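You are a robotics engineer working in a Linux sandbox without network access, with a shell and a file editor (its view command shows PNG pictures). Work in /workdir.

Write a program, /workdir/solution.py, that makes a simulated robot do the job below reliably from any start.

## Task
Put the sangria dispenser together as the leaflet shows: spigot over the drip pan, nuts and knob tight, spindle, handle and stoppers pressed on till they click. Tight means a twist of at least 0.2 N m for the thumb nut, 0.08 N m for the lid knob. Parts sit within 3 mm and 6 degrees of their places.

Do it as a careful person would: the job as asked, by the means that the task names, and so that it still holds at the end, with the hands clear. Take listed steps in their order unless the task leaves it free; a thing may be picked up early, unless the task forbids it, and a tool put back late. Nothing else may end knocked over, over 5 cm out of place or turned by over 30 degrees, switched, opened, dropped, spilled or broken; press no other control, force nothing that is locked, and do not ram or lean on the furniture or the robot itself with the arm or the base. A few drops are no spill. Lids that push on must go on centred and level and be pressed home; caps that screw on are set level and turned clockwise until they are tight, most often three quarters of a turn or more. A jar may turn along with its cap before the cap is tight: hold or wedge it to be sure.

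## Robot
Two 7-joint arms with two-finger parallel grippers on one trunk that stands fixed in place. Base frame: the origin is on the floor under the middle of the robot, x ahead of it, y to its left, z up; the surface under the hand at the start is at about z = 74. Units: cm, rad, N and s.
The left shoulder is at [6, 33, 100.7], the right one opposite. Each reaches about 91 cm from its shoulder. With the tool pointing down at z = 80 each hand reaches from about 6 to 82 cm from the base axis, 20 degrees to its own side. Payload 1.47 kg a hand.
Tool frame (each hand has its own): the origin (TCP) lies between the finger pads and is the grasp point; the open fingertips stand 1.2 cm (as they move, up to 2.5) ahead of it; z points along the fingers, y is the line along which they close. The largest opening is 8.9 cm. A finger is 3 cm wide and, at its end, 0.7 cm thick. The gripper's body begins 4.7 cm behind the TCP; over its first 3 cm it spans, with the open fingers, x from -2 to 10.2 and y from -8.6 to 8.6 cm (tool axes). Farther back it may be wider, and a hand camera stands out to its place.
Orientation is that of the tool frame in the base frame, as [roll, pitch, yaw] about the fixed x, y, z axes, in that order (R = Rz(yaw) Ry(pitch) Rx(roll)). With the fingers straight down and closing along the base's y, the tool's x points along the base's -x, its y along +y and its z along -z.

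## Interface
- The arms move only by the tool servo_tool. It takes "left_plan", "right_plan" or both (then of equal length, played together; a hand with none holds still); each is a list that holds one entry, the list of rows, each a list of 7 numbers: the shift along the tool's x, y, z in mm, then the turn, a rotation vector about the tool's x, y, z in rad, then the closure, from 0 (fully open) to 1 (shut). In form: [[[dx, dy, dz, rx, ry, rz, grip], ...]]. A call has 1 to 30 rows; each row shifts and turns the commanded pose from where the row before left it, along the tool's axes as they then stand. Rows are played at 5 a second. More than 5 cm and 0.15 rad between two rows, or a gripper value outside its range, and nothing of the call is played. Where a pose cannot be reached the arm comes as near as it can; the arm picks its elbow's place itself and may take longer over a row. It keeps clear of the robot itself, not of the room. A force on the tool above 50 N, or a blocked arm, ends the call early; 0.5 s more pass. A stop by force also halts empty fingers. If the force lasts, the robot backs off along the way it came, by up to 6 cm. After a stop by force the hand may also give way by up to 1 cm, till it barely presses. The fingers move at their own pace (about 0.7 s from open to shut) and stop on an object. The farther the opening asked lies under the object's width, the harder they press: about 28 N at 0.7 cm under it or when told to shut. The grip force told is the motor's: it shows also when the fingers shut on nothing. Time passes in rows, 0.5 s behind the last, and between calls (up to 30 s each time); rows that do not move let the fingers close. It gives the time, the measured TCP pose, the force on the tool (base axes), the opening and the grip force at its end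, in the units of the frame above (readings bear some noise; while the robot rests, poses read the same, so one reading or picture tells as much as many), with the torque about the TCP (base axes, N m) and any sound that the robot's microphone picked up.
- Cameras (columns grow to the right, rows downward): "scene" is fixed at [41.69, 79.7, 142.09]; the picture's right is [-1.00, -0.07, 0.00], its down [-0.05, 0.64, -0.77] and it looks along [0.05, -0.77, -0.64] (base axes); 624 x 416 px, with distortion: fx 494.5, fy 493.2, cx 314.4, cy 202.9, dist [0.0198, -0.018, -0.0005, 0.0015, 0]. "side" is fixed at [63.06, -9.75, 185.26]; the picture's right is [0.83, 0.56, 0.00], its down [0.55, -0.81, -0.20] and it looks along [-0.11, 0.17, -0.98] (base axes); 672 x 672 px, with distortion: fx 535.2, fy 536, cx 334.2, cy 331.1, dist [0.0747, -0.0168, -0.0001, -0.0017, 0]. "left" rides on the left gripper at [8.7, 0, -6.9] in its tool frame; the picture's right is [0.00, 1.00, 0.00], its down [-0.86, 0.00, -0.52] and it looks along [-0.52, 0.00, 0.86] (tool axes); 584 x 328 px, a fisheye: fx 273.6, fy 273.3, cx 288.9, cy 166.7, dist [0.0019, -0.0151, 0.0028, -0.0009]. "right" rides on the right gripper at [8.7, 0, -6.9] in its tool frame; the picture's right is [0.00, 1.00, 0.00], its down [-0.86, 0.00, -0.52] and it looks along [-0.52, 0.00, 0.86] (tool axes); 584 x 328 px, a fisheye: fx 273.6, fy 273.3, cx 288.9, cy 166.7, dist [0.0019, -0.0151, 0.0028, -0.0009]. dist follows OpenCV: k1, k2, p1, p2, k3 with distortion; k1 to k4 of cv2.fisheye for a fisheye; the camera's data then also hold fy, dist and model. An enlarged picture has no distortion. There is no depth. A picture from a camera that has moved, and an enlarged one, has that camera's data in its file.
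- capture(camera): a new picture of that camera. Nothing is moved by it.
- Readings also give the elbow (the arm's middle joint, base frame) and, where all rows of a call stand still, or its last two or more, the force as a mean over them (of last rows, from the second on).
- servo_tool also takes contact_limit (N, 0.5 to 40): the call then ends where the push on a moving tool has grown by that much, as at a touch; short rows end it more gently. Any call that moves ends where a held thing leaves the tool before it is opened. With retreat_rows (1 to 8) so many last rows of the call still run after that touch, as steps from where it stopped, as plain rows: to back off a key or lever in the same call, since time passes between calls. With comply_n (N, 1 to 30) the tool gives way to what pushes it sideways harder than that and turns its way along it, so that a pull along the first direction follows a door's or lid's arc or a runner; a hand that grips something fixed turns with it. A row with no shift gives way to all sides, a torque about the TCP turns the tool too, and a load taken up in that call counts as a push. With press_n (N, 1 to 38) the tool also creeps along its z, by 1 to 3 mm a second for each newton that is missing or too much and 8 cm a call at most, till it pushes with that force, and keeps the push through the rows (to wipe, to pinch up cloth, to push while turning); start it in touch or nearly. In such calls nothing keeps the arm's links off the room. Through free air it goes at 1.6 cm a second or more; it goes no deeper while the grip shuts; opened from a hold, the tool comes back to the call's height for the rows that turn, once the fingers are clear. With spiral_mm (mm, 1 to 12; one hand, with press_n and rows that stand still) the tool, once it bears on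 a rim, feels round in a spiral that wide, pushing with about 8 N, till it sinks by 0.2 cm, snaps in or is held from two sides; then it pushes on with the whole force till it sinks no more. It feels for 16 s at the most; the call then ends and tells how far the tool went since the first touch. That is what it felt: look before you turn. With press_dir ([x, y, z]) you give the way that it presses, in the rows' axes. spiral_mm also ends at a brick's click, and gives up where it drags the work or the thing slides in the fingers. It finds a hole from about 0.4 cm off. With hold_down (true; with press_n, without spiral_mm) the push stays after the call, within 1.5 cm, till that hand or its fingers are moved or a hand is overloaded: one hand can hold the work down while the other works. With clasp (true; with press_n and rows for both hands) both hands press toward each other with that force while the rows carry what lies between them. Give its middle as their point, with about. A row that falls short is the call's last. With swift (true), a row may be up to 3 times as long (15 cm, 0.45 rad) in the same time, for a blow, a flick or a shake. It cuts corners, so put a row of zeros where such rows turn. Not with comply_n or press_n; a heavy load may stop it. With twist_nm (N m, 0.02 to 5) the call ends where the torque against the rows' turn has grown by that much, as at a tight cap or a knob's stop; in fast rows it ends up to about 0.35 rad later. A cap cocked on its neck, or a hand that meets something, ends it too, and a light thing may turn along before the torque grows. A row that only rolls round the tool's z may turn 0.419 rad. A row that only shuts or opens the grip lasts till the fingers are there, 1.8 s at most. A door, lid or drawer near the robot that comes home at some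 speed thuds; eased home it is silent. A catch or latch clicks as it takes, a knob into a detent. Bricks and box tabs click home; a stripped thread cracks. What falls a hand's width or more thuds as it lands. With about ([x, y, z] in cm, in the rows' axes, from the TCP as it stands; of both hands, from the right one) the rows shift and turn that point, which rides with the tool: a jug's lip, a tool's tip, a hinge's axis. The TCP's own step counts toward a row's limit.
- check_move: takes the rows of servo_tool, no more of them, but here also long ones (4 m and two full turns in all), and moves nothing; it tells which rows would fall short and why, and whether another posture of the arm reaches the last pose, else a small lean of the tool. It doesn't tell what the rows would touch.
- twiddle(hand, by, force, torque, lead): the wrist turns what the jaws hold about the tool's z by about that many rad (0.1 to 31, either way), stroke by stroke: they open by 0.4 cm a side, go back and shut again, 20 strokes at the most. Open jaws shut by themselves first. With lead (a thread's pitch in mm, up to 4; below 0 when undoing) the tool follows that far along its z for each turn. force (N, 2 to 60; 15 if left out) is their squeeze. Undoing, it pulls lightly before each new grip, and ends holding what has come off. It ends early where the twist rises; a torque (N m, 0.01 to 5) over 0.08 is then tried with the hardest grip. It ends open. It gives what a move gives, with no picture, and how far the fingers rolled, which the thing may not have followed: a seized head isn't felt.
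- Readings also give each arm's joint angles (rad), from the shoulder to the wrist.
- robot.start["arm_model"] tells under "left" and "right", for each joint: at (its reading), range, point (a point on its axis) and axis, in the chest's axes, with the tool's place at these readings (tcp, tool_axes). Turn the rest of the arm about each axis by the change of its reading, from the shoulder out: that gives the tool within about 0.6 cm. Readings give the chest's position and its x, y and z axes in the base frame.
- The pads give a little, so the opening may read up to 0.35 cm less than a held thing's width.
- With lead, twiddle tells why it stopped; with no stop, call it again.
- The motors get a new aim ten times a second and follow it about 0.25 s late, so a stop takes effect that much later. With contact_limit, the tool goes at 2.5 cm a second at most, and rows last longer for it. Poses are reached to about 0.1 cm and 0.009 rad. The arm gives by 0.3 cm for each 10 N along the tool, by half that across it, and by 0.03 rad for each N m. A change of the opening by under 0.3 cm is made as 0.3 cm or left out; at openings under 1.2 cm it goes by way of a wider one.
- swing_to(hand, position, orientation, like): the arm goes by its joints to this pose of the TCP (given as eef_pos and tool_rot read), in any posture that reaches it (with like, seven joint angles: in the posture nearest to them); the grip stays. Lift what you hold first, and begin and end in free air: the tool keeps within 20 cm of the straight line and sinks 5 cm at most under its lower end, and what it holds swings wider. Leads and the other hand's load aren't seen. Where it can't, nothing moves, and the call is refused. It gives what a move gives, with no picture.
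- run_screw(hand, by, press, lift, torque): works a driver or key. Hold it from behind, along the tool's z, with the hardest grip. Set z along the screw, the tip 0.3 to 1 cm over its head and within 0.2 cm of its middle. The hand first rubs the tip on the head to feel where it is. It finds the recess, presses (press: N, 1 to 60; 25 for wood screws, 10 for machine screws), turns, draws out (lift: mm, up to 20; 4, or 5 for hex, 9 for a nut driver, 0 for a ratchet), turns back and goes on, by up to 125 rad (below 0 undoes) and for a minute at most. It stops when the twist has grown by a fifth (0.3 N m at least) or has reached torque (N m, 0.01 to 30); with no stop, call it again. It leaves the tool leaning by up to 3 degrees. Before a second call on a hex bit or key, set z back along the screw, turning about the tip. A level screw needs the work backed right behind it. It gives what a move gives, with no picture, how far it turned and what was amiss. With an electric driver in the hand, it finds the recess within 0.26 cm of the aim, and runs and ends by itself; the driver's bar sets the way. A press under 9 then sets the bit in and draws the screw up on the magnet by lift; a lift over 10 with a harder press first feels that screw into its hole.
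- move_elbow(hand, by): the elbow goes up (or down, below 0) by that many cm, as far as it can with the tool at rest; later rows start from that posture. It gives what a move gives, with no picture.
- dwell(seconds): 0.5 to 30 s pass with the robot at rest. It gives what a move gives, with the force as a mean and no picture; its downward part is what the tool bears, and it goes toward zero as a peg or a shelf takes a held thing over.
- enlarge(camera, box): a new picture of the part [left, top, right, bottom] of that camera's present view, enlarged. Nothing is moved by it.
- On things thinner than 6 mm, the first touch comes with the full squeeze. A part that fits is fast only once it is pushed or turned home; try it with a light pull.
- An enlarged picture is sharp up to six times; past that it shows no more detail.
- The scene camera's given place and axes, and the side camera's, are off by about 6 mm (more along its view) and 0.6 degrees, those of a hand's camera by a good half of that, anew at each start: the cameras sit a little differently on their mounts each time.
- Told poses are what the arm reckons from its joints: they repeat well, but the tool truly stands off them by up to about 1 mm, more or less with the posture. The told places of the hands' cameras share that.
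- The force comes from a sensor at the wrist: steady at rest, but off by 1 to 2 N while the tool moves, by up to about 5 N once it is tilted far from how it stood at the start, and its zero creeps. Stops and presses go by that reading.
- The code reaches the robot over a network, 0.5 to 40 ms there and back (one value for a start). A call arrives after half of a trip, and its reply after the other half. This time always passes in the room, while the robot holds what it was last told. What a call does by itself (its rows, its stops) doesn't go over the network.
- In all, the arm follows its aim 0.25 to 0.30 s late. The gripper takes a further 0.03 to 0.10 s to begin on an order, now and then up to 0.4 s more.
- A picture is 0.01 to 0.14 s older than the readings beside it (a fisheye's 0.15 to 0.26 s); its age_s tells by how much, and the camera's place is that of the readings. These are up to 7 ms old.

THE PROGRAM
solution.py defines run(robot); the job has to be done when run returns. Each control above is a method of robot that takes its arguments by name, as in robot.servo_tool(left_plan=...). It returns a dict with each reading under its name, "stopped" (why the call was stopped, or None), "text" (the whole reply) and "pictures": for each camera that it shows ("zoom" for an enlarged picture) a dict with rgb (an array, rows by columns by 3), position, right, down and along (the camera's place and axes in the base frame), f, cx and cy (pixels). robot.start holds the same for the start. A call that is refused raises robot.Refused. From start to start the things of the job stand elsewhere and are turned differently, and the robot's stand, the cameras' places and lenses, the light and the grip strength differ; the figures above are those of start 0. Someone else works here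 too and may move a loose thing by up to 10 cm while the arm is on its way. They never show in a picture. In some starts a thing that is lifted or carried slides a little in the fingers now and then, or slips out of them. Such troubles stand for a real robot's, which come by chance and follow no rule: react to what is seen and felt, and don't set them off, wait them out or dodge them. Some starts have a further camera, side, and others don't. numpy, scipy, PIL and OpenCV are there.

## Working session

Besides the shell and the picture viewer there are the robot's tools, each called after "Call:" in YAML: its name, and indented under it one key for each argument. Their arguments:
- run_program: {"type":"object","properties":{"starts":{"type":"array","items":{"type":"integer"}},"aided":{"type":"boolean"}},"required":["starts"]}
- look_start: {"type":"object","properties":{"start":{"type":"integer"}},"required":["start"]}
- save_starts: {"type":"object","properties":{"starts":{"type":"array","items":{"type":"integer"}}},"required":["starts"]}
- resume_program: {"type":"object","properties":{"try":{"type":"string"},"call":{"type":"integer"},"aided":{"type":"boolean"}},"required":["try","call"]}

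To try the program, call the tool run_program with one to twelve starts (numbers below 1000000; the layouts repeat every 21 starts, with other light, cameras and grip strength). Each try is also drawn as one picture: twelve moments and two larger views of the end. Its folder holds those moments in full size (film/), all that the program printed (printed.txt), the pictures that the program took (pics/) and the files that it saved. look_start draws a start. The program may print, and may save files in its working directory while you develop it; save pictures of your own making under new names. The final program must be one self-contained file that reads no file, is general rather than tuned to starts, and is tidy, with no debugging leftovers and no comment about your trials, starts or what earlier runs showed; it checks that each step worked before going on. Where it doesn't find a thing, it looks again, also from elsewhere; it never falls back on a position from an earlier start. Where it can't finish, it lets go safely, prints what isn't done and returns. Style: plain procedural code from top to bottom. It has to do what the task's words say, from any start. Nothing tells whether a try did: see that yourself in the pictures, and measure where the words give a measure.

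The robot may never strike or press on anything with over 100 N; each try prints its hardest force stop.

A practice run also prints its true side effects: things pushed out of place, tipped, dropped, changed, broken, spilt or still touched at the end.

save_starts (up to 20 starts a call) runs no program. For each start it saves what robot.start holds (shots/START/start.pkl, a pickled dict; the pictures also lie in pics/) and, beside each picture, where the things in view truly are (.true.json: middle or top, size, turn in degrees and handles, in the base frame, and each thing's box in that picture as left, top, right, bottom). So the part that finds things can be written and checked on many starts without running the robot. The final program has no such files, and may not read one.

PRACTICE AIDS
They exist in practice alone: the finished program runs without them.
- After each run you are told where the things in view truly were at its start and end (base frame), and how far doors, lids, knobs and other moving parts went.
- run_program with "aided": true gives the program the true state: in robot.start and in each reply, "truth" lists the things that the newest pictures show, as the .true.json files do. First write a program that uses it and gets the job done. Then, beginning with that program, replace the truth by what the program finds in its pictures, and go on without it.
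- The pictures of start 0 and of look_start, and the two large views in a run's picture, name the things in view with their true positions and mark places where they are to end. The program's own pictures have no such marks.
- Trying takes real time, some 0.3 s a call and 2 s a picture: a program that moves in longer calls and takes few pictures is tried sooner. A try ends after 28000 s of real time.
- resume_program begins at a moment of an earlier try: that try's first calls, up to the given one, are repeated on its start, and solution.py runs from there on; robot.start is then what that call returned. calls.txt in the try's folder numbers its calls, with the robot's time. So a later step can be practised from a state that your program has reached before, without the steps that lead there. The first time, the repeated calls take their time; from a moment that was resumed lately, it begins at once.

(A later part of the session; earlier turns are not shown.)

```bash
cd /workdir; cat src/i_skills.py
```

```text
# ---------------------------------------------------------------- taking and placing

SEEN = 0.3  # the share of a part's edges that a picture has to show


def look_at(hand, part):
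    """Views that show as much of a part as the hand's camera can from where it is."""
    middle, radius = extent(part)
    sideways = radius * tool_pose(hand)[:3, 1]
    return [look(hand, middle + share * sideways, radius + 2) for share in ((0,) if radius < 8.5 else (-0.5, 0.5))]


def refit(part, views, spread, pivot=None, enough=SEEN, guess=(0, 0, 0)):
    """Corrects the pose of a part and of what is on it, if some views show enough of it. Gives the share shown."""
    members = [new_part(member["kind"], shifted(member["pose"], guess)) for member in family(part)]
    pose, quality = fit(members, views, known_parts(*family(part)), spread, pivot)
    log("refit", part["kind"], round(quality, 2), quality > enough, (pose - part["pose"])[:3, 3], rotvec(pose @ inverse(part["pose"])))  # DEV
    if quality > enough:
        move_part(part, pose)
    return quality


def refit_loose(part, views):
    """Corrects the pose of a part on the table. Tells whether the views show it there, and what is on it."""
    quality = refit(part, views, loose_spread(part, 0.3))
    if quality < 0.55:
        quality = max(quality, refit(part, views, loose_spread(part, 0.7), enough=max(quality + 0.05, 0.45)))
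    return quality > SEEN and all(refit(member, views, loose_spread(member, 0.1)) > SEEN for member in family(part)[1:])


def refit_host(goal, views):
    """Corrects the pose of the part that is to take another one. Flat views correct it only across their sight."""
    host, seat = goal["on"], goal_pose(goal)[:3, 3]
    sight = min((unit(seat - camera(view)[:3, 3]) for view in views), key=lambda way: way[2])
    spread = [0.3, 0.3, 0, 0, 0, 0.03 * bool(KINDS[host["kind"]]["fold"])] if sight[2] < -0.5 else [0, 0.15, 0, 0, 0, 0]
    if refit(host, views, spread, frame(seat, (0, 0, np.arctan2(sight[1], sight[0])))) < SEEN and not host["on"]:
        host["lost"] = True
        raise Trouble(f"the {host['kind']} is not where it was")


def study(hand, goal):
    """Looks at a narrow place from two sides, as it may not show well behind the part that goes there."""
    host, mouth = goal["on"], goal_pose(goal)[:3, 3] + goal["entry"] * UP
    views = look_around(mouth, extent(new_part(goal["kind"], STANDING))[1] + 2, 2, [hand], family(host))
    if views and host["on"]:
        refit_host(goal, views)
    elif views and not recognise(host, views, table_area(mouth, 2), [STANDING]):
        raise Trouble(f"the {host['kind']} is not where it was")


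def grab(job):
    """Looks at a loose part once more and grips it."""
    hand, part = job["hand"], job["part"]
    set_opening(hand, job["width"] + job["spare"])
    travel(hand, job["joints"])
    part["lost"] = not refit_loose(part, look_at(hand, part))
    if part["lost"]:
        raise Trouble(f"the {part['kind']} is not where it was")
    top = family(part)[-1]
    tool = top["pose"] @ inverse(top["at"]) @ job["pose"]
    touched = move(hand, backed(tool, 5), backed(tool, 1.4), step=1, contact_limit=4)
    for aside in () if touched else 0.11 * np.array([0, 1, -1, 2, -2, 3, -3])[:7 if job["slot"] else 5]:
        centre(hand, [0, 0, 1.4], apply(tool, [0, aside, 0]))
        move(hand, shifted(tool_pose(hand), 1.4 * tool[:3, 2]), step=0.3, contact_limit=4)
        if (inverse(tool) @ tool_pose(hand))[2, 3] > -0.25:
            set_opening(hand, 0)
            break
        log("caught", (inverse(tool) @ tool_pose(hand))[:3, 3])  # DEV
    log("take", part["kind"], hand, touched, reading(hand, "width"), job["width"], (inverse(tool) @ tool_pose(hand))[:3, 3])  # DEV
    if abs(reading(hand, "width") + 0.05 - job["width"]) > 0.4:
        part["lost"] = True
        set_opening(hand, job["width"] + job["spare"])
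        move(hand, backed(tool, BACK))
        raise Trouble(f"the fingers missed the {part['kind']}")
    pose = inverse(tool_pose(hand)) @ part["pose"]
    pose[1, 3] -= apply(pose, job["pose"][:3, 3])[1]
    state[hand]["held"] = dict(part=part, pose=pose, width=float(reading(hand, "width")), origin=part["pose"],
                               slack=0.35 if job["slot"] else 0.9)


def loosen(hand):
    """Opens the fingers a little from what they hold."""
    held, state[hand]["held"] = state[hand]["held"], None
    set_opening(hand, held["width"] + held["slack"] if held else reading(hand, "width") + 0.9)


def let_go(hand):
    """Opens the fingers and withdraws them, as far as the arm reaches."""
    loosen(hand)
    move(hand, backed(tool_pose(hand), 2), backed(tool_pose(hand), BACK), may_fall_short=True)


def aim(hand, goal):
    """Sees whether the held part has slid or turned in the fingers, and where the part that is to take it stands.

    One view tells distances poorly, so along the line of sight the part is taken to have slid only downward.
    """
    held, tool = state[hand]["held"], tool_pose(hand)
    part, views = held["part"], look_at(hand, held["part"])
    jaws = frame(tool[:3, 3], (0, 0, np.arctan2(-tool[0, 1], tool[1, 1])))
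    height, enough = part["pose"][2, 3], SEEN
    depth = part_points(family(part))[:, 2].max() - apply(tool, [0, 0, tip(held["width"])])[2]
    for slide in np.arange(0, np.clip(depth - 0.3, 0.5, 3.5)):
        guess = (height - slide - part["pose"][2, 3]) * UP
        enough = max(enough, refit(part, views, [0.3, 0.1, 0.6, 0, 0, 0], jaws, enough, guess) + 0.06)
    refit(part, views, [0.3, 0.1, 0.5, 0.08, 0.1, 0.02], jaws, enough + 0.02)
    slid = (part["pose"] @ inverse(held["pose"]) - tool)[:3, 3]
    sight = unit(extent(part)[0] - camera(views[0])[:3, 3])
    weighted = sight * [1, 1, 0.02]
    move_part(part, shifted(part["pose"], -sight * (weighted @ slid) / (weighted @ sight + 0.05)))
    log("slid", (part["pose"] @ inverse(held["pose"]) - tool)[:3, 3], "sight", sight)  # DEV
    held["pose"] = inverse(tool) @ part["pose"]
    if goal["on"]:
        refit_host(goal, views + [look(hand, goal_pose(goal)[:3, 3], 12)])


def height_over(part, goal):
    return (part["pose"] - goal_pose(goal))[2, 3]


def push_down(hand, force):
    """The options of a call that pushes straight down."""
    return dict(press_n=force, press_dir=(-UP @ tool_pose(hand)[:3, :3]).tolist())


def sink(hand, part, goal):
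    """Lets a held part straight down till it bears on something, slowly where that is to be expected."""
    heights = [height_over(part, goal)]
    while heights[-1] > goal["short"] * bool(goal["on"]) - 0.5:
        near = min(abs(heights[-1] - goal["entry"]), abs(heights[-1] - goal["short"])) < 0.7
        heights.append(heights[-1] - (0.14 if near else 0.5))
    move(hand, *[shifted(tool_pose(hand), (height - heights[0]) * UP) for height in heights], contact_limit=goal["force"])
    log("sink", part["kind"], (part["pose"] - goal_pose(goal))[:3, 3], reading(hand, "wrist_force"))  # DEV


def probes(hand, point):
    """Level offsets at which to feel for a narrow way in, most of them along the camera's line of sight."""
    sight = unit(point - (tool_pose(hand) @ CAMERA)[:3, 3])
    steps = sorted(((i, j) for i in range(-3, 4) for j in range(-2, 3)), key=lambda at: np.hypot(at[0] * (0.45 - 0.5 * sight[2]), at[1]))
    ahead = unit(sight * [1, 1, 0])
    return [0.16 * (i * ahead + j * np.cross(UP, ahead)) for i, j in steps[1:11]]


def feel_way(hand, part, goal, over):
    """Sinks the held part from over its goal, and feels for the way on where it catches. Tells whether it got there."""
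    origin, resting = state[hand]["held"]["pose"][:3, 3], reading(hand, "wrist_force")
    seated = goal["short"] + np.clip(0.45 * (goal["entry"] - goal["short"]), 0.3, 0.8)
    offsets, spirals, height = probes(hand, over), 2, np.inf
    centre(hand, origin, over)
    for _ in range(11):
        sink(hand, part, goal)
        last, height = height, height_over(part, goal)
        if height < seated or not goal["on"]:
            return True
        if height < goal["entry"] - 1:
            if height < 2.5 and last - height < 0.1:
                return True
            move(hand, shifted(tool_pose(hand), np.clip((reading(hand, "wrist_force") - resting) * [0.04, 0.04, 0], -0.12, 0.12)))
        elif goal["force"] >= 5 and spirals:
            spirals -= 1
            play(hand, np.zeros((3, 6)), spiral_mm=4, **push_down(hand, 8))
        elif goal["force"] < 5 and offsets:
            move(hand, shifted(tool_pose(hand), 0.4 * UP))
            centre(hand, origin, over + offsets.pop(0))
        else:
            break
    return False


def descend(hand, depth, force):
    """Goes slowly down till the tool pushes with a force. Tells whether it does."""
    return move(hand, shifted(tool_pose(hand), -depth * UP), step=0.12, contact_limit=force)


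def feel_wall(hand, way, reach):
    """Goes slowly one way. Tells whether the tool meets something within reach, though not at once."""
    start = tool_pose(hand)
    touched = move(hand, shifted(start, reach * way), step=0.06, contact_limit=3)
    log("wall", touched, (tool_pose(hand) - start)[:3, 3] @ way, reading(hand, "wrist_force"))  # DEV
    return touched and (tool_pose(hand) - start)[:3, 3] @ way > 0.05


def tuck(job):
    """Leads the held pan into its recess, a lower corner first: up to the end wall, then up to the outer wall.

    Tells whether it met both. It is left there at a slant, from which it drops in.
    """
    hand, goal = job["hand"], job["goal"]
    seat, grasp = goal_pose(goal), goal["slant"] @ job["turn"] @ inverse(state[hand]["held"]["pose"])
    end = np.sign(grasp[1, 3])
    dip = seat @ frame((0, 4.4 * end, 0), (-0.06 * end, 0, 0)) @ frame((0, -4.4 * end, 0)) @ inverse(seat)
    tool = shifted(dip @ seat @ grasp, -0.5 * end * seat[:3, 1])
    move(hand, shifted(tool, goal["lift"] * UP), shifted(tool, 1.3 * UP), step=1)
    touched = descend(hand, 1.9, 3)
    log("tuck", touched, (tool_pose(hand) - tool)[:3, 3], reading(hand, "wrist_force"))  # DEV
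    if touched and (tool_pose(hand) - tool)[2, 3] < 0.55:
        move(hand, shifted(tool_pose(hand), 0.2 * UP))
        if feel_wall(hand, end * seat[:3, 1], 1.3):
            move(hand, shifted(inverse(dip) @ tool_pose(hand), -0.1 * end * seat[:3, 1]))
            if feel_wall(hand, seat[:3, 0], 1.5):
                return True
    move(hand, shifted(tool_pose(hand), 1.5 * UP), shifted(seat @ grasp, goal["lift"] * UP), step=1)
    return False


def lower(job):
    """Lets the held part down to its goal, or else takes it up again. Tells whether it got there."""
    hand, part, goal = job["hand"], job["part"], job["goal"]
    heights = np.linspace(goal["lift"], goal["entry"] + 0.6, 2 + int(2 * (goal["lift"] - goal["entry"])))
    tools = way_down(hand, goal, job["tilt"], heights) @ job["turn"] @ inverse(state[hand]["held"]["pose"])
    move(hand, tools[0])
    touched = move(hand, *tools[1:], contact_limit=goal["force"])
    if touched and not goal["on"]:
        return True
    if not touched and feel_way(hand, part, goal, goal_pose(goal)[:3, 3] + heights[-1] * UP):
        return True
    rise = max(goal["entry"] + 0.6 - height_over(part, goal), 0)
    move(hand, shifted(tool_pose(hand), rise * UP), *tools[heights > height_over(part, goal) + rise][::-3], tools[0], step=1)
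    return False


def put(job):
    """Carries the held part to its goal and lets it down there."""
    hand, part, goal = job["hand"], job["part"], job["goal"]
    travel(hand, job["above"])
    for _ in range(3):
        aim(hand, goal)
        if tuck(job) if tucked(goal) else lower(job):
            return
    raise Trouble(f"the {part['kind']} does not go into its place")


def set_down(hand):
    """Puts what a hand holds back on the table: where it was, or on a free spot.

    After a slip the fingers may hold nothing, or something that hangs from them in an unknown way.
    """
    held = state[hand]["held"]
    part, lift = held["part"], 3.0
    if part["lost"]:
        call("dwell", seconds=1)
        if reading(hand, "width") < 0.25:
            state[hand]["held"] = None
            return
        held["width"], held["slack"], lift = float(reading(hand, "width")), 1.5, 11.0
    option = dict(pose=inverse(held["pose"]), width=held["width"])
    for goal in [new_goal(part["kind"], None, held["origin"]), *table_goals(part)]:
        goal["lift"] = lift
        job = cheapest(placing(hand, part, [option], goal))
        if job:
            put(dict(job, hand=hand, part=part, goal=goal))
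            let_go(hand)
            part["lost"] = True
            return
    raise Trouble(f"there is no room to set the {part['kind']} down")


def mount(part, goal):
    """Notes that a part is in its place."""
    move_part(part, goal_pose(goal))
    part.update(on=goal["on"], at=goal["at"])
    goal["part"] = part


def judge(part, goal, views):
    """Notes what some views show of a part at its goal: that it is in place, sits askew, or is not there."""
    part["on"] = goal["part"] = None
    move_part(part, goal_pose(goal))
    refit_host(goal, views)
    move_part(part, goal_pose(goal))
    spread = [0.3, 0.3, 0.5, 0.06, 0.1, 0.04] if tucked(goal) else [0, 0, 0.7, 0, 0, 0.06 * bool(KINDS[part["kind"]]["fold"])]
    quality = refit(part, views, spread, goal_pose(goal))
    rise, askew = height_over(part, goal), np.abs(rotvec(inverse(goal_pose(goal)) @ part["pose"])).max()
    log("check", part["kind"], round(quality, 2), rise, askew)  # DEV
    part["lost"] = quality < SEEN or rise < -0.6
    proud = min(0.3 * goal["entry"], 0.5) + goal["short"] * bool(goal["click"])
    if not part["lost"] and not goal["twist"] and rise < proud and askew < 0.07:
        mount(part, goal)
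    if not part["lost"] and goal["twist"]:
        flipped = new_part(part["kind"], goal_pose(goal) @ inverted(length_of(part["kind"])))
        pose, better = fit([flipped], views, known_parts(part), spread)
        log("inverted?", better, pose[:3, 3] - goal_pose(goal)[:3, 3])  # DEV
        move_part(part, pose if better > quality else part["pose"])


def inspect(part, goal, hand=None):
    """Sees whether a part is in its place: from where a hand is, and in case of doubt from two more sides."""
    middle, radius = extent(new_part(part["kind"], goal_pose(goal)))
    goal["part"] = None
    if hand and not tucked(goal):
        judge(part, goal, look_at(hand, part) + [look(hand, middle, 12)])
    if goal["part"] is None:
        move_part(part, goal_pose(goal))
        part["lost"] = False
        judge(part, goal, look_around(middle, radius + 4, 2, seen=[*family(part), goal["on"]]))


# ---------------------------------------------------------------- screwing and pressing

def free_roll(hand, part, way):
    """How far the upright tool can roll round a part, clockwise (1) or counterclockwise (-1)."""
    angles = np.arange(0.1, 5.8, 0.1)
    joints = reading(hand, "joint angles") + np.outer(way * roll_sign(hand) * angles, np.eye(7)[6])
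    free = gap(placed_balls(links(hand, joints)[1], body_balls(reading(hand, "width"))), obstacles(*family(part))) > 0.1
    return 0.1 * np.argmin(np.r_[free & (np.abs(joints[:, 6]) < 2.85), False])


def roll(hand, angle, pace, **options):
    """Rolls the upright tool, by pace a row at the most. Tells how far it went, and whether it was stopped."""
    tool, count = tool_pose(hand), int(abs(angle) / pace) + 1
    stopped = play(hand, [[0, 0, 0, 0, 0, angle / count]] * count, **options)["stopped"]
    return angle / 2 + wrap(yaw_of(inverse(tool) @ tool_pose(hand)) - angle / 2), bool(stopped)


def screw(hand, part, goal):
    """Screws the held part down, stroke by stroke, till two strokes in a row meet the twist."""
    state[hand]["held"], width, stops = None, reading(hand, "width"), 0
    seat = np.r_[tool_pose(hand)[:2, 3], goal_pose(goal)[2, 3] + GRIPS[part["kind"]][0]["at"][2] + 0.1]
    for _ in range(30):
        quick = goal["turns"] - goal["turned"]
        stroke = min(free_roll(hand, part, 1), quick if quick > 1 else 6)
        went, stopped = roll(hand, stroke, 0.41 if quick > 1 else 0.12, twist_nm=goal["twist"], **push_down(hand, goal["force"]))
        goal["turned"] += went
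        log("stroke", went, stopped, goal["turned"], tool_pose(hand)[:3, 3] + [0, 0, -tip(width)] - seat, reading(hand, "wrist_force"), reading(hand, "torque"), reading(hand, "width"))  # DEV
        seat[:2] = (seat[:2] + tool_pose(hand)[:2, 3]) / 2
        if abs(reading(hand, "width") - width) > 0.4 or goal["turned"] > 2 * goal["turns"]:
            break
        if stopped and goal["turned"] < 0.7 * goal["turns"]:
            goal["turned"] += roll(hand, -min(free_roll(hand, part, -1), 3), 0.3, twist_nm=2 * goal["twist"])[0]
            continue
        stops = stops + 1 if stopped else 0
        if stops == 2:
            move_part(goal["on"], shifted(goal["on"]["pose"], (seat - goal_pose(goal)[:3, 3]) * [1, 1, 0]))
            return mount(part, goal)
        loosen(hand)
        roll(hand, -min(free_roll(hand, part, -1), 1.6 if stopped else 6), 0.41)
        centre(hand, [0, 0, tip(width)], seat)
        set_opening(hand, 0)
    part["lost"] = True
    let_go(hand)
    raise Trouble(f"the {part['kind']} does not get tight")


def touches(hand, points, edge, solids, other_arm=None):
    """Ways to set the shut fingertips on one of some points, best first. Leaning ones use their edge if asked to."""
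    poses = np.array([fingertips(point, heading, lean, 0, -1.5 * edge * np.sign(lean)) for point in points
                      for heading in np.arange(16) * np.pi / 8 for lean in (0, 0.1, -0.1, 0.2, -0.2, 0.3, -0.3, 0.45, -0.45)])
    cost, joints = rate(hand, np.stack([shifted(poses, by * UP) for by in (4, 2, 0)], 1), 0, solids, other_arm=other_arm)
    cost += 2 * np.arccos(np.minimum(-poses[:, 2, 2], 1))
    return [dict(hand=hand, cost=cost[i], joints=joints[i], pose=poses[i]) for i in np.argsort(cost) if np.isfinite(cost[i])]


def top_of(part):
    return apply(part["pose"], [0, 0, length_of(part["kind"])])


def plan_press(part):
    """How a hand is to press a part home and, for the spigot's parts, how the other one keeps the jar from tipping."""
    jar = part["on"] if part["on"]["kind"] == "jar" else None
    pairs = []
    for hand in HANDS:
        for press in touches(hand, [top_of(part)], part["kind"] != "spindle", obstacles(part))[:12:3]:
            if jar:
                rim = apply(jar["pose"], [(5.95 * np.cos(a), 5.95 * np.sin(a), 16.9) for a in np.linspace(1.9, 4.38, 5)])
                hold = cheapest(touches(other(hand), rim, False, obstacles(), whole_arm(hand, press["joints"])))
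                press = hold and dict(press, hold=hold, cost=press["cost"] + 0.5 * hold["cost"])
            pairs.append(press)
    if not any(pairs):
        raise Trouble(f"the {part['kind']} is out of reach")
    return cheapest(pairs)


def rub_in(part, goal, reach):
    """Rubs a part that has not dropped into its recess to and fro under the shut fingertips."""
    for hand in HANDS:
        set_opening(hand, 0)
    top = top_of(family(part)[-1])[2] - height_over(part, goal) + goal["entry"]
    point = np.r_[apply(goal_pose(goal), [0.8, 0, 0])[:2], top]
    touch = cheapest(one for hand in HANDS for one in touches(hand, [point], True, obstacles(*family(part))))
    if not touch:
        raise Trouble(f"the {part['kind']} is out of reach")
    hand = touch["hand"]
    travel(hand, touch["joints"])
    move(hand, shifted(touch["pose"], 0.6 * UP))
    descend(hand, goal["entry"] + 1.2, 3)
    tool = tool_pose(hand)
    for axis in (goal_pose(goal)[:3, 0] * 0.5, goal_pose(goal)[:3, 1] * reach) * 2:
        for side in (1, -1, 0):
            shift = ((tool - tool_pose(hand))[:3, 3] + side * axis) * [1, 1, 0]
            move(hand, shifted(tool_pose(hand), shift), step=0.1, **push_down(hand, 4))
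            log("rub", (tool_pose(hand) - touch["pose"])[:3, 3], reading(hand, "wrist_force"))  # DEV
    move(hand, shifted(touch["pose"], 4 * UP))


def press_home(goal):
    """Presses a part with the shut fingertips till it clicks."""
    part = goal["part"]
    for hand in HANDS:
        set_opening(hand, 0)
    press = plan_press(part)
    hand, hold = press["hand"], press.get("hold")
    if hold:
        travel(hold["hand"], hold["joints"])
    travel(hand, press["joints"], alone=not hold)
    try:
        if hold:
            move(hold["hand"], shifted(hold["pose"], 0.5 * UP))
            descend(hold["hand"], 2.5, 3)
            play(hold["hand"], np.zeros((8, 6)), hold_down=True, **push_down(hold["hand"], 15))
        pose = shifted(press["pose"], (goal["entry"] + 0.3) * UP)
        move(hand, pose)
        for share in (0.6, 0.8, 1):
            centre(hand, [0, 0, tip(0)], apply(pose, [0, 0, tip(0)]))
            descend(hand, goal["entry"] + 2.2, share * goal["click"])
            log("press", part["kind"], (tool_pose(hand) - press["pose"])[:3, 3], reading(hand, "wrist_force"), state["heard"], goal["heard"])  # DEV
            move(hand, pose)
            if state["heard"] > goal["heard"]:
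                return
    finally:
        for one in filter(None, (press, hold)):
            move(one["hand"], shifted(one["pose"], 4 * UP), contact_limit=30)
    inspect(part, goal)
    raise Trouble(f"the {part['kind']} does not click")
```

```bash
cd /workdir; cat src/h_plan.py src/z_run.py
```

```text
# ---------------------------------------------------------------- planning grasps

def grip(low, width, lean, x=0.0, y=0.0, headings=(0,), spare=2.0, cost=0.0):
    """Where fingers take an upright part: how low their tips go, how far the tool may lean, how much wider they come.

    With little to spare, one finger is in a slot.
    """
    return [dict(at=(x, y, low), heading=heading, width=width, lean=lean, spare=spare, cost=cost, slot=spare < 1)
            for heading in headings]


ACROSS = (np.pi / 2, -np.pi / 2)
GRIPS = {
    "base": grip(1.35, 1.3, 0.2, x=11.6, headings=ACROSS),
    "leg": grip(6.2, 2.6, 1.1),
    "shelf": grip(0.25, 3.05, 0.3, x=6.95, headings=ACROSS),
    "nut": grip(0.35, 2.75, 0.9),
    "grate": grip(0.85, 4.8, 0.1, headings=ACROSS[:1]) + grip(0.25, 4.8, 0.9, headings=ACROSS[:1])
    + grip(0.25, 4.8, 1.1, y=-2.8, headings=ACROSS[:1], cost=1),
    "grate for the seated pan": grip(0.8, 3.6, 0.25, y=3.15, headings=(0, np.pi), spare=0.9),
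    "pan": grip(0.3, 5.6, 0.9, headings=ACROSS[:1]),
    "pan with grate": grip(0.3, 5.6, 0.7, headings=ACROSS[:1])
    + grip(1.15, 3.85, 0.0, y=3.29, headings=(0, np.pi), spare=0.9, cost=1)
    + grip(1.1, 3.85, 0.25, y=3.29, headings=(0, np.pi), spare=0.9, cost=2),
    "jar": [one for a in np.arange(16) * np.pi / 8
            for one in grip(12.6, 0.6, 0.4, 5.9 * np.cos(a), 5.9 * np.sin(a), a + np.array(ACROSS), spare=2.4)],
    "spindle": grip(1.85, 2.4, 0.3),
    "handle": grip(1.7, 1.95, 0.6),
    "ice tube": grip(10.95, 4.4, 0.7) + grip(8.5, 4.4, 1.2),
    "basket": grip(10.95, 4.4, 0.7) + grip(8.5, 4.4, 1.2),
    "blue stopper": grip(0.95, 4.4, 0.9),
    "red stopper": grip(0.95, 4.4, 0.9),
    "knob": grip(1.5, 3.15, 0.9),
    "lid": grip(1.95, 0.8, 1.0),
    "lid with knob": grip(3.3, 3.15, 0.9),
}
BACK = 8.0  # how far from a grasp the tool stops to look, and withdraws to


def fingertips(point, heading, lean, width, corner):
    """The tool's pose with its fingertips at a point, which lies so far along their edge."""
    return frame(point) @ pointing(heading, lean) @ frame((-corner, 0, -tip(width)))


def reaching(one, lean):
    """The tool's pose with the lowest corner of its fingertips as deep as a grip asks, and near its point."""
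    corner = 0 if one["slot"] else -np.clip(3 * lean, -1, 1)
    return fingertips(one["at"] + UP * (1.5 - abs(corner)) * abs(np.sin(lean)), one["heading"], lean, one["width"], corner)


def tumbled(part):
    """Whether a part lies neither upright nor as it usually does."""
    return all(abs(part["pose"][2, 2] - rest[2, 2]) > 0.3 for rest in (STANDING, rests_of(part["kind"])[0]))


def grasps(part):
    """The ways to take a part as it lies, each with the tool's pose in the part's frame."""
    name, found = " with ".join(member["kind"] for member in family(part)), []
    if name == "grate" and named("pan")[0]["on"]:
        name = "grate for the seated pan"
    for one in GRIPS[name]:
        if part["pose"][2, 2] > 0.9:
            leans = [lean for lean in (0, 0.08, 0.16, 0.25, 0.35, 0.45, 0.6, 0.75, 0.9, 1.0, 1.1, 1.2) if lean <= one["lean"]]
            for lean in sorted({*leans, *np.negative(leans)}):
                found.append(dict(one, pose=reaching(one, lean), cost=one["cost"] + abs(lean) * (1 + 0.3 * (lean < 0))))
        elif part["pose"][2, 2] < -0.9:
            turned = dict(one, at=(0, 0, max(0.25, length_of(name) - 3.3)))
            for lean in (0, 0.3, -0.3, 0.55, -0.55, 0.7, -0.7, 0.85, -0.85, 1.0, -1.0):
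                found.append(dict(one, pose=inverted(length_of(name)) @ reaching(turned, lean), cost=abs(abs(lean) - 0.8)))
        else:
            point = np.maximum(one["at"], [0, 0, 0.8])
            height = apply(part["pose"], point)[2] - lowest([part])
            for tilt in np.arange(-0.9, 1.1, 0.15):
                for side in (1, -1):
                    lean = side * (incline(part["pose"]) - tilt)
                    corner = side * np.sign(tilt) * np.clip(1.5 - (height - 0.25) / max(abs(np.sin(tilt)), 0.01), 0, 1.2)
                    pose = fingertips(point, one["heading"], lean, one["width"], corner)
                    found.append(dict(one, pose=pose, cost=0.5 * (tilt ** 2 + lean ** 2)))
    return found


def symmetries(part, pose):
    """The turns about a part's axis that leave it the same. On its side, those that keep the jaws level."""
    count = KINDS[part["kind"]]["fold"] or 24
    if abs(pose[2, 2]) < 0.9:
        return np.array([spin(np.arctan2(pose[2, 1], pose[2, 0]) + angle) for angle in (0, np.pi)])
    return np.array([spin(2 * np.pi * i / count) for i in range(count)])


def rate(hand, ways, width, solids, own=(), other_arm=None):
    """The cost of each of many ways (rows of tool poses), and the posture in which it begins.

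    The fingers have to keep clear of the solids, and the rest of the arm of those of own as well.
    """
    cost, first = np.full(len(ways), np.inf), np.zeros((len(ways), 7))
    wrists = apply(ways, [0, 0, -24.7]) - state[hand]["points"][0]
    index = np.flatnonzero((np.linalg.norm(wrists, axis=-1).max(1) < 72.5) & (ways[..., 2, 2].max(1) < -0.3))
    if other_arm is None:
        other_arm = whole_arm(other(hand), state[other(hand)]["home"])
    fingers = placed_balls(ways[index], finger_balls(width))
    fingers = gap(fingers, solids[1:]).min(1) * ((fingers[..., 2] - fingers[..., 3]).min((1, 2)) > TABLE + 0.12)
    index, fingers = index[fingers > 0.08], fingers[fingers > 0.08]
    body = placed_balls(ways[index], body_balls(width))
    body = np.minimum(gap(body, solids), np.minimum(gap(body, own) + 1, gap_between(body, other_arm))).min(1)
    index, extra = index[body > 0.2], (0.15 / (fingers + 0.1) + 0.3 / (np.abs(body) + 0.1))[body > 0.2]
    joints, least = None, np.ones(len(index))
    for k in range(ways.shape[1]):
        joints, room = solve(hand, ways[index, k], joints)
        arm = arm_balls(hand, joints)
        fits = (room > 0.08) & (np.abs(joints[:, 6]) < 2.85)
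        fits &= np.minimum(gap(arm, solids), gap_between(arm, other_arm)) > 0
        if k == 0:
            first[index] = joints
        index, extra, joints, least = index[fits], extra[fits], joints[fits], np.minimum(least, room)[fits]
    cost[index] = extra + 0.06 / least + 0.04 * np.abs(first[index, 6])
    return cost, first


def rate_grasps(hand, options, ways_of, spare, solids, own_of):
    """For each grasp, the best of its ways: (cost, index, first posture)."""
    best = [None] * len(options)
    for width in {one["width"] + spare(one) for one in options}:
        chosen = [i for i, one in enumerate(options) if one["width"] + spare(one) == width]
        ways = np.array([ways_of(options[i]) for i in chosen])
        cost, joints = rate(hand, ways.reshape(-1, *ways.shape[2:]), min(width, OPEN), solids, own_of)
        for i, costs, postures in zip(chosen, cost.reshape(len(chosen), -1), joints.reshape(len(chosen), -1, 7)):
            best[i] = costs.min(), costs.argmin(), postures[costs.argmin()]
    return best


def picks(hand, part, options):
    """For each grasp, the best way to take a part off the table with it."""
    turns = part["pose"] @ symmetries(part, part["pose"])

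    def ways_of(one):
        tools = turns @ one["pose"]
        return np.stack([backed(tools, by) for by in (BACK, 4, 2, 0)] + [shifted(tools, 4 * UP)], 1)

    return rate_grasps(hand, options, ways_of, lambda one: one["spare"], obstacles(*family(part)), solids_of([part]))


def goal_pose(goal):
    return goal["on"]["pose"] @ goal["at"] if goal["on"] else goal["at"]


def way_down(hand, goal, tilt, heights):
    """A part's poses at some heights above a goal. High up, its top may be tilted toward the shoulder."""
    seat = goal_pose(goal) @ goal["slant"]
    axis = np.cross(UP, unit((state[hand]["points"][0] - seat[:3, 3]) * [1, 1, 0]))
    return np.array([frame(seat[:3, 3] + height * UP, axis * tilt * np.clip((height - 4) / 12, 0, 1))
                     @ shifted(seat, -seat[:3, 3]) for height in heights])


def places(hand, part, options, goal, tilt=0.0):
    """For each grasp, the best way to put a part in its place with it."""
    down = way_down(hand, goal, tilt, np.linspace(goal["lift"], goal["short"], 2 + int(goal["lift"] / 2.5)))
    turns = symmetries(part, down[-1])
    sweep = [down[-1] @ spin(-angle) for angle in (0.5, 1.0, 1.5, 2.0) if goal["twist"]]

    def ways_of(one):
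        tools = np.array([*down, *sweep]) @ (turns @ one["pose"])[:, None]
        tools = np.concatenate([tools, *[backed(tools[:, -1:], by) for by in (2, 4, BACK)]], 1)
        return shifted(tools, 1000 * UP * (-tools[:, -1:, 2, 2:3] < np.cos(goal["lean"] + 0.03)))

    return rate_grasps(hand, options, ways_of, lambda one: 0.8, obstacles(*family(part)), [])


def cheapest(jobs):
    return min((job for job in jobs if job and np.isfinite(job["cost"])), key=lambda job: job["cost"], default=None)


def placing(hand, part, options, goal):
    """For each grasp, the best way to put a part in its place with it."""
    ways = [[dict(cost=cost + tilt, tilt=tilt, above=joints, turn=symmetries(part, goal_pose(goal))[turn])
             for cost, turn, joints in places(hand, part, options, goal, tilt)]
            for tilt in ((0.0, 0.2, 0.4) if goal["lift"] > 15 else (0.0,))]
    return [min(tilted, key=lambda way: way["cost"]) for tilted in zip(*ways)]


def plan(part, goal=None):
    """The best way to take a part and put it in its place in one go, or None. With no goal, just to take it."""
    options, jobs = grasps(part), []
    for hand in HANDS:
        useful = [(one, pick) for one, pick in zip(options, picks(hand, part, options)) if np.isfinite(pick[0])]
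        ways = placing(hand, part, [one for one, _ in useful], goal) if goal else [dict(cost=0, turn=np.eye(4))] * len(useful)
        for (one, (cost, turn, joints)), way in zip(useful, ways):
            turn = symmetries(part, part["pose"])[turn]
            jobs.append(dict(one | way, part=part, goal=goal, hand=hand, joints=joints, pose=turn @ one["pose"],
                             turn=way["turn"] @ inverse(turn), cost=cost + one["cost"] + way["cost"]))
    return cheapest(jobs)


def new_goal(kind, on, at, entry=0.0, lift=None, short=0.0, lean=1.2, force=5.0, twist=0.0, turns=0.0, click=0.0,
             slant=STANDING):
    """A place for a kind of part, on another part or on the table.

    The part comes down from lift above its place, first meets the other one at entry, and is let down to within
    short of it with force. The tool leans by lean at the most. From there the part is screwed till the twist
    is reached, or pressed with up to click N. With a slant, it comes down in that pose and is tucked in.
    """
    return dict(kind=kind, on=on, at=at, entry=entry, lift=lift or entry + 2.3, short=short, lean=lean, force=force,
                twist=twist, turns=turns, click=click, slant=slant, turned=0.0, heard=0, part=None, done=False, tries=0)


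def tucked(goal):
    return goal["slant"][2, 2] < 1


def free_spots(radius, solids):
    """Places on the table with room for a part and the fingers, the handiest first."""
    x0, x1, y0, y1 = table_area()
    grid = np.dstack(np.meshgrid(np.arange(x0 + radius + 2.5, x1, 2.0), np.arange(y0 + radius + 2.5, y1 - radius - 2.5, 2.0)))
    grid = at_height(grid.reshape(-1, 2), TABLE + 1)
    room = np.min([distance(grid + z * UP, solids, 30.0) + z / 3 for z in (0, 3, 12)], axis=0) - radius
    reach = np.array([np.linalg.norm((grid - state[hand]["points"][0])[:, :2], axis=1) for hand in HANDS])
    cost = 6 / np.clip(room, 0.1, 8) + np.maximum(reach.max(0) - 60, 0) / 15 + np.abs(reach.min(0) - 42).clip(8) / 10
    cost += ramp(np.min(np.abs(grid[:, [0, 1, 1]] - [x0, y0, y1]), axis=1), 18, 4)
    spots = []
    for i in np.argsort(cost):
        if room[i] > 1.5 and reach[:, i].min() < 72 and all(np.linalg.norm(grid[i, :2] - spot) > 6 for spot in spots):
            spots.append(grid[i, :2])
    return spots[:14]


def table_goals(part):
    """Ways to set a part down on the table, the handiest first. A tumbled one may be laid on its side on its way up."""
    shape, area = KINDS[part["kind"]], table_area()
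    solids = [(pose, [*solid[:7], 0, 0]) for pose, solid in obstacles(*family(part))[1:] + state["reserved"]]
    points = apply(inverse(part["pose"]), part_points([part]))
    spots = free_spots(max(np.ptp(points[:, :2], axis=0).min() / 2, 2.0), solids)
    rests = rests_of(part["kind"])[:1] + [lying(length_of(part["kind"]), shape["solids"][-1][4])] * int(tumbled(part))
    for rest in [rest for rest in rests if abs(incline(rest) - incline(part["pose"])) < 2.2]:
        span = 2 * np.pi / (shape["fold"] or 1) if shape["fold"] or abs(rest[2, 2]) < 0.9 else 0.1
        for pose in [frame((*spot, TABLE), (0, 0, yaw)) @ rest for spot in spots for yaw in np.arange(0, span, np.pi / 4)]:
            placed = apply(pose, points)
            inside = (placed[:, :2] > area[0::2] + 1).all() and (placed[:, :2] < area[1::2] - 1).all()
            if inside and distance(placed, solids).min() > 1.2:
                yield new_goal(part["kind"], None, pose, lift=3.0, short=0.8 * tumbled(part))


def plan_move_aside(part, then):
    """A way to set a part down on the table at a place from which then finds a good plan, or None."""
    pose, found = part["pose"], []
    for goal in table_goals(part):
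        move_part(part, goal["at"])
        onward = then()
        move_part(part, pose)
        first = onward and plan(part, goal)
        if first:
            unusual = abs(goal["at"][2, 2] - rests_of(part["kind"])[0][2, 2])
            found.append(dict(first, cost=first["cost"] + 2 * onward["cost"] + 10 * unusual))
        if len(found) == 5:
            break
    return cheapest(found)


def carry_out(job):
    """Takes a part and puts it on another one or on the table. The base is slid."""
    hand, part, goal = job["hand"], job["part"], job["goal"]
    log("JOB", part["kind"], "->", goal["on"] and goal["on"]["kind"], job["hand"], "cost", job["cost"], "tilt", job.get("tilt"), "lean", np.arccos(min(1, -(part["pose"] @ job["pose"])[2, 2])), part["pose"][:3, 3], goal_pose(goal)[:3, 3])  # DEV
    if goal["force"] < 4:
        study(hand, goal)
    grab(job)
    goal["heard"] = state["heard"]
    if part["kind"] == "base":
        move(hand, shifted(tool_pose(hand), (goal["at"] - part["pose"])[:3, 3]), step=0.5, contact_limit=30)
        goal["at"] = level(shifted(part["pose"], (TABLE - part["pose"][2, 3]) * UP))
    elif not move(hand, shifted(tool_pose(hand), 4 * UP), step=1, contact_limit=12):
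        put(job)
        goal["turned"] = 0.0
    elif not goal["turned"]:
        let_go(hand)
        raise Trouble(f"the {part['kind']} is stuck")
    if goal["twist"]:
        screw(hand, part, goal)
    let_go(hand)
    if not goal["on"]:
        move_part(part, goal["at"])
        if goal["short"]:
            confirm(part, goal["at"])
        else:
            refit_loose(part, look_at(hand, part))
    elif not goal["twist"]:
        inspect(part, goal, hand)
        if goal["part"] is None:
            raise Trouble(f"the {part['kind']} is not seen in its place")
        inspect_load(part, hand)


def inspect_load(host, hand=None):
    """Sees whether what lies loosely in a part is still in its place, and else takes up that step again."""
    for goal in state["steps"]:
        if goal["on"] is host and goal["done"] and not goal["twist"]:
            inspect(goal["part"], goal, hand)
            goal["done"] = goal["part"] is not None


def recover(goal):
    """Frees the hands after trouble, and finds the parts that are no longer where they were."""
    for hand in HANDS:
        if state[hand]["held"]:
            set_down(hand)
    for part in state["parts"]:
        if at_goal(part, goal) and part["on"] is None:
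            if part["lost"]:
                inspect(part, goal)
            in_base = part["kind"] == "pan" or part["kind"] == "grate" and goal["on"]["on"]
            if in_base and not part["lost"] and part["on"] is None:
                rub_in(part, goal, 0.5 if part["kind"] == "pan" else 1.3)
                inspect(part, goal)
            if part["on"]:
                inspect_load(part)
        if part["lost"]:
            locate(part)
            inspect_load(part)


def advance(goal):
    """Does the next thing that a step needs: presses its part home, brings that part, or makes way for it."""
    if goal["part"] is not None:
        if goal["click"]:
            press_home(goal)
        goal["done"] = True
        return
    job = next_job(goal) if goal["on"] else first_job(state["steps"])
    if job:
        carry_out(job)
    else:
        mount(named("base")[0], goal)


def next_step():
    return next((goal for goal in state["steps"] if not goal["done"]), None)


def assemble():
    """Takes the steps in their order. After trouble a step is tried again, a few times."""
    while goal := next_step():
        if not goal["tries"]:  # DEV
            dump(f"s{[one is goal for one in state['steps']].index(True)}")  # DEV
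            log("STEP", [one is goal for one in state["steps"]].index(True), goal["kind"], "cpu", round(_time.process_time()), _time.strftime("%H:%M:%S"))  # DEV
        goal["tries"] += 1
        try:
            recover(goal)
            if next_step() is goal:
                advance(goal)
        except Trouble as trouble:
            log("TROUBLE", trouble)  # DEV
            dump(f"t{state['ncall']}")  # DEV
            goal["tries"] += 4
            if goal["tries"] > 40:
                raise
        if goal["tries"] > 45:
            raise Trouble(f"the {goal['kind']} cannot be brought to its place")


def clear_hand(hand):
    """Sets down what a hand still holds, and takes it away from the table."""
    try:
        if state[hand]["held"]:
            set_down(hand)
        park(hand)
    except (Trouble, state["robot"].Refused) as trouble:
        print(f"The {hand} hand could not go back as planned: {trouble}.")
        if state[hand]["held"]:
            move(hand, shifted(tool_pose(hand), (TABLE - 1 - lowest(carried(hand))) * UP), contact_limit=4)
        loosen(hand)
        move(hand, backed(tool_pose(hand), BACK), contact_limit=10)


def run(robot):
    state.update(robot=robot, read=dict(robot.start), heard=0, steps=[])
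    read_arms(robot.start)
    for hand, y in zip(HANDS, (48, -48)):
        state[hand]["home"] = solve(hand, shifted(pointing(0, 0.1), [30, y, 114]))[0][0]
    try:
        survey()
        state["steps"] = leaflet_steps()
        assemble()
        print("The dispenser is assembled.")
    except Exception as trouble:
        log(_tb.format_exc())  # DEV
        left = ", ".join(goal["kind"] for goal in state["steps"] if not goal["done"])
        print(f"Stopped: {trouble}. Not done: {left or 'all steps'}.")
    for hand in sorted(HANDS, key=lambda hand: not state[hand]["held"]):
        clear_hand(hand)
    dump("end")  # DEV
```

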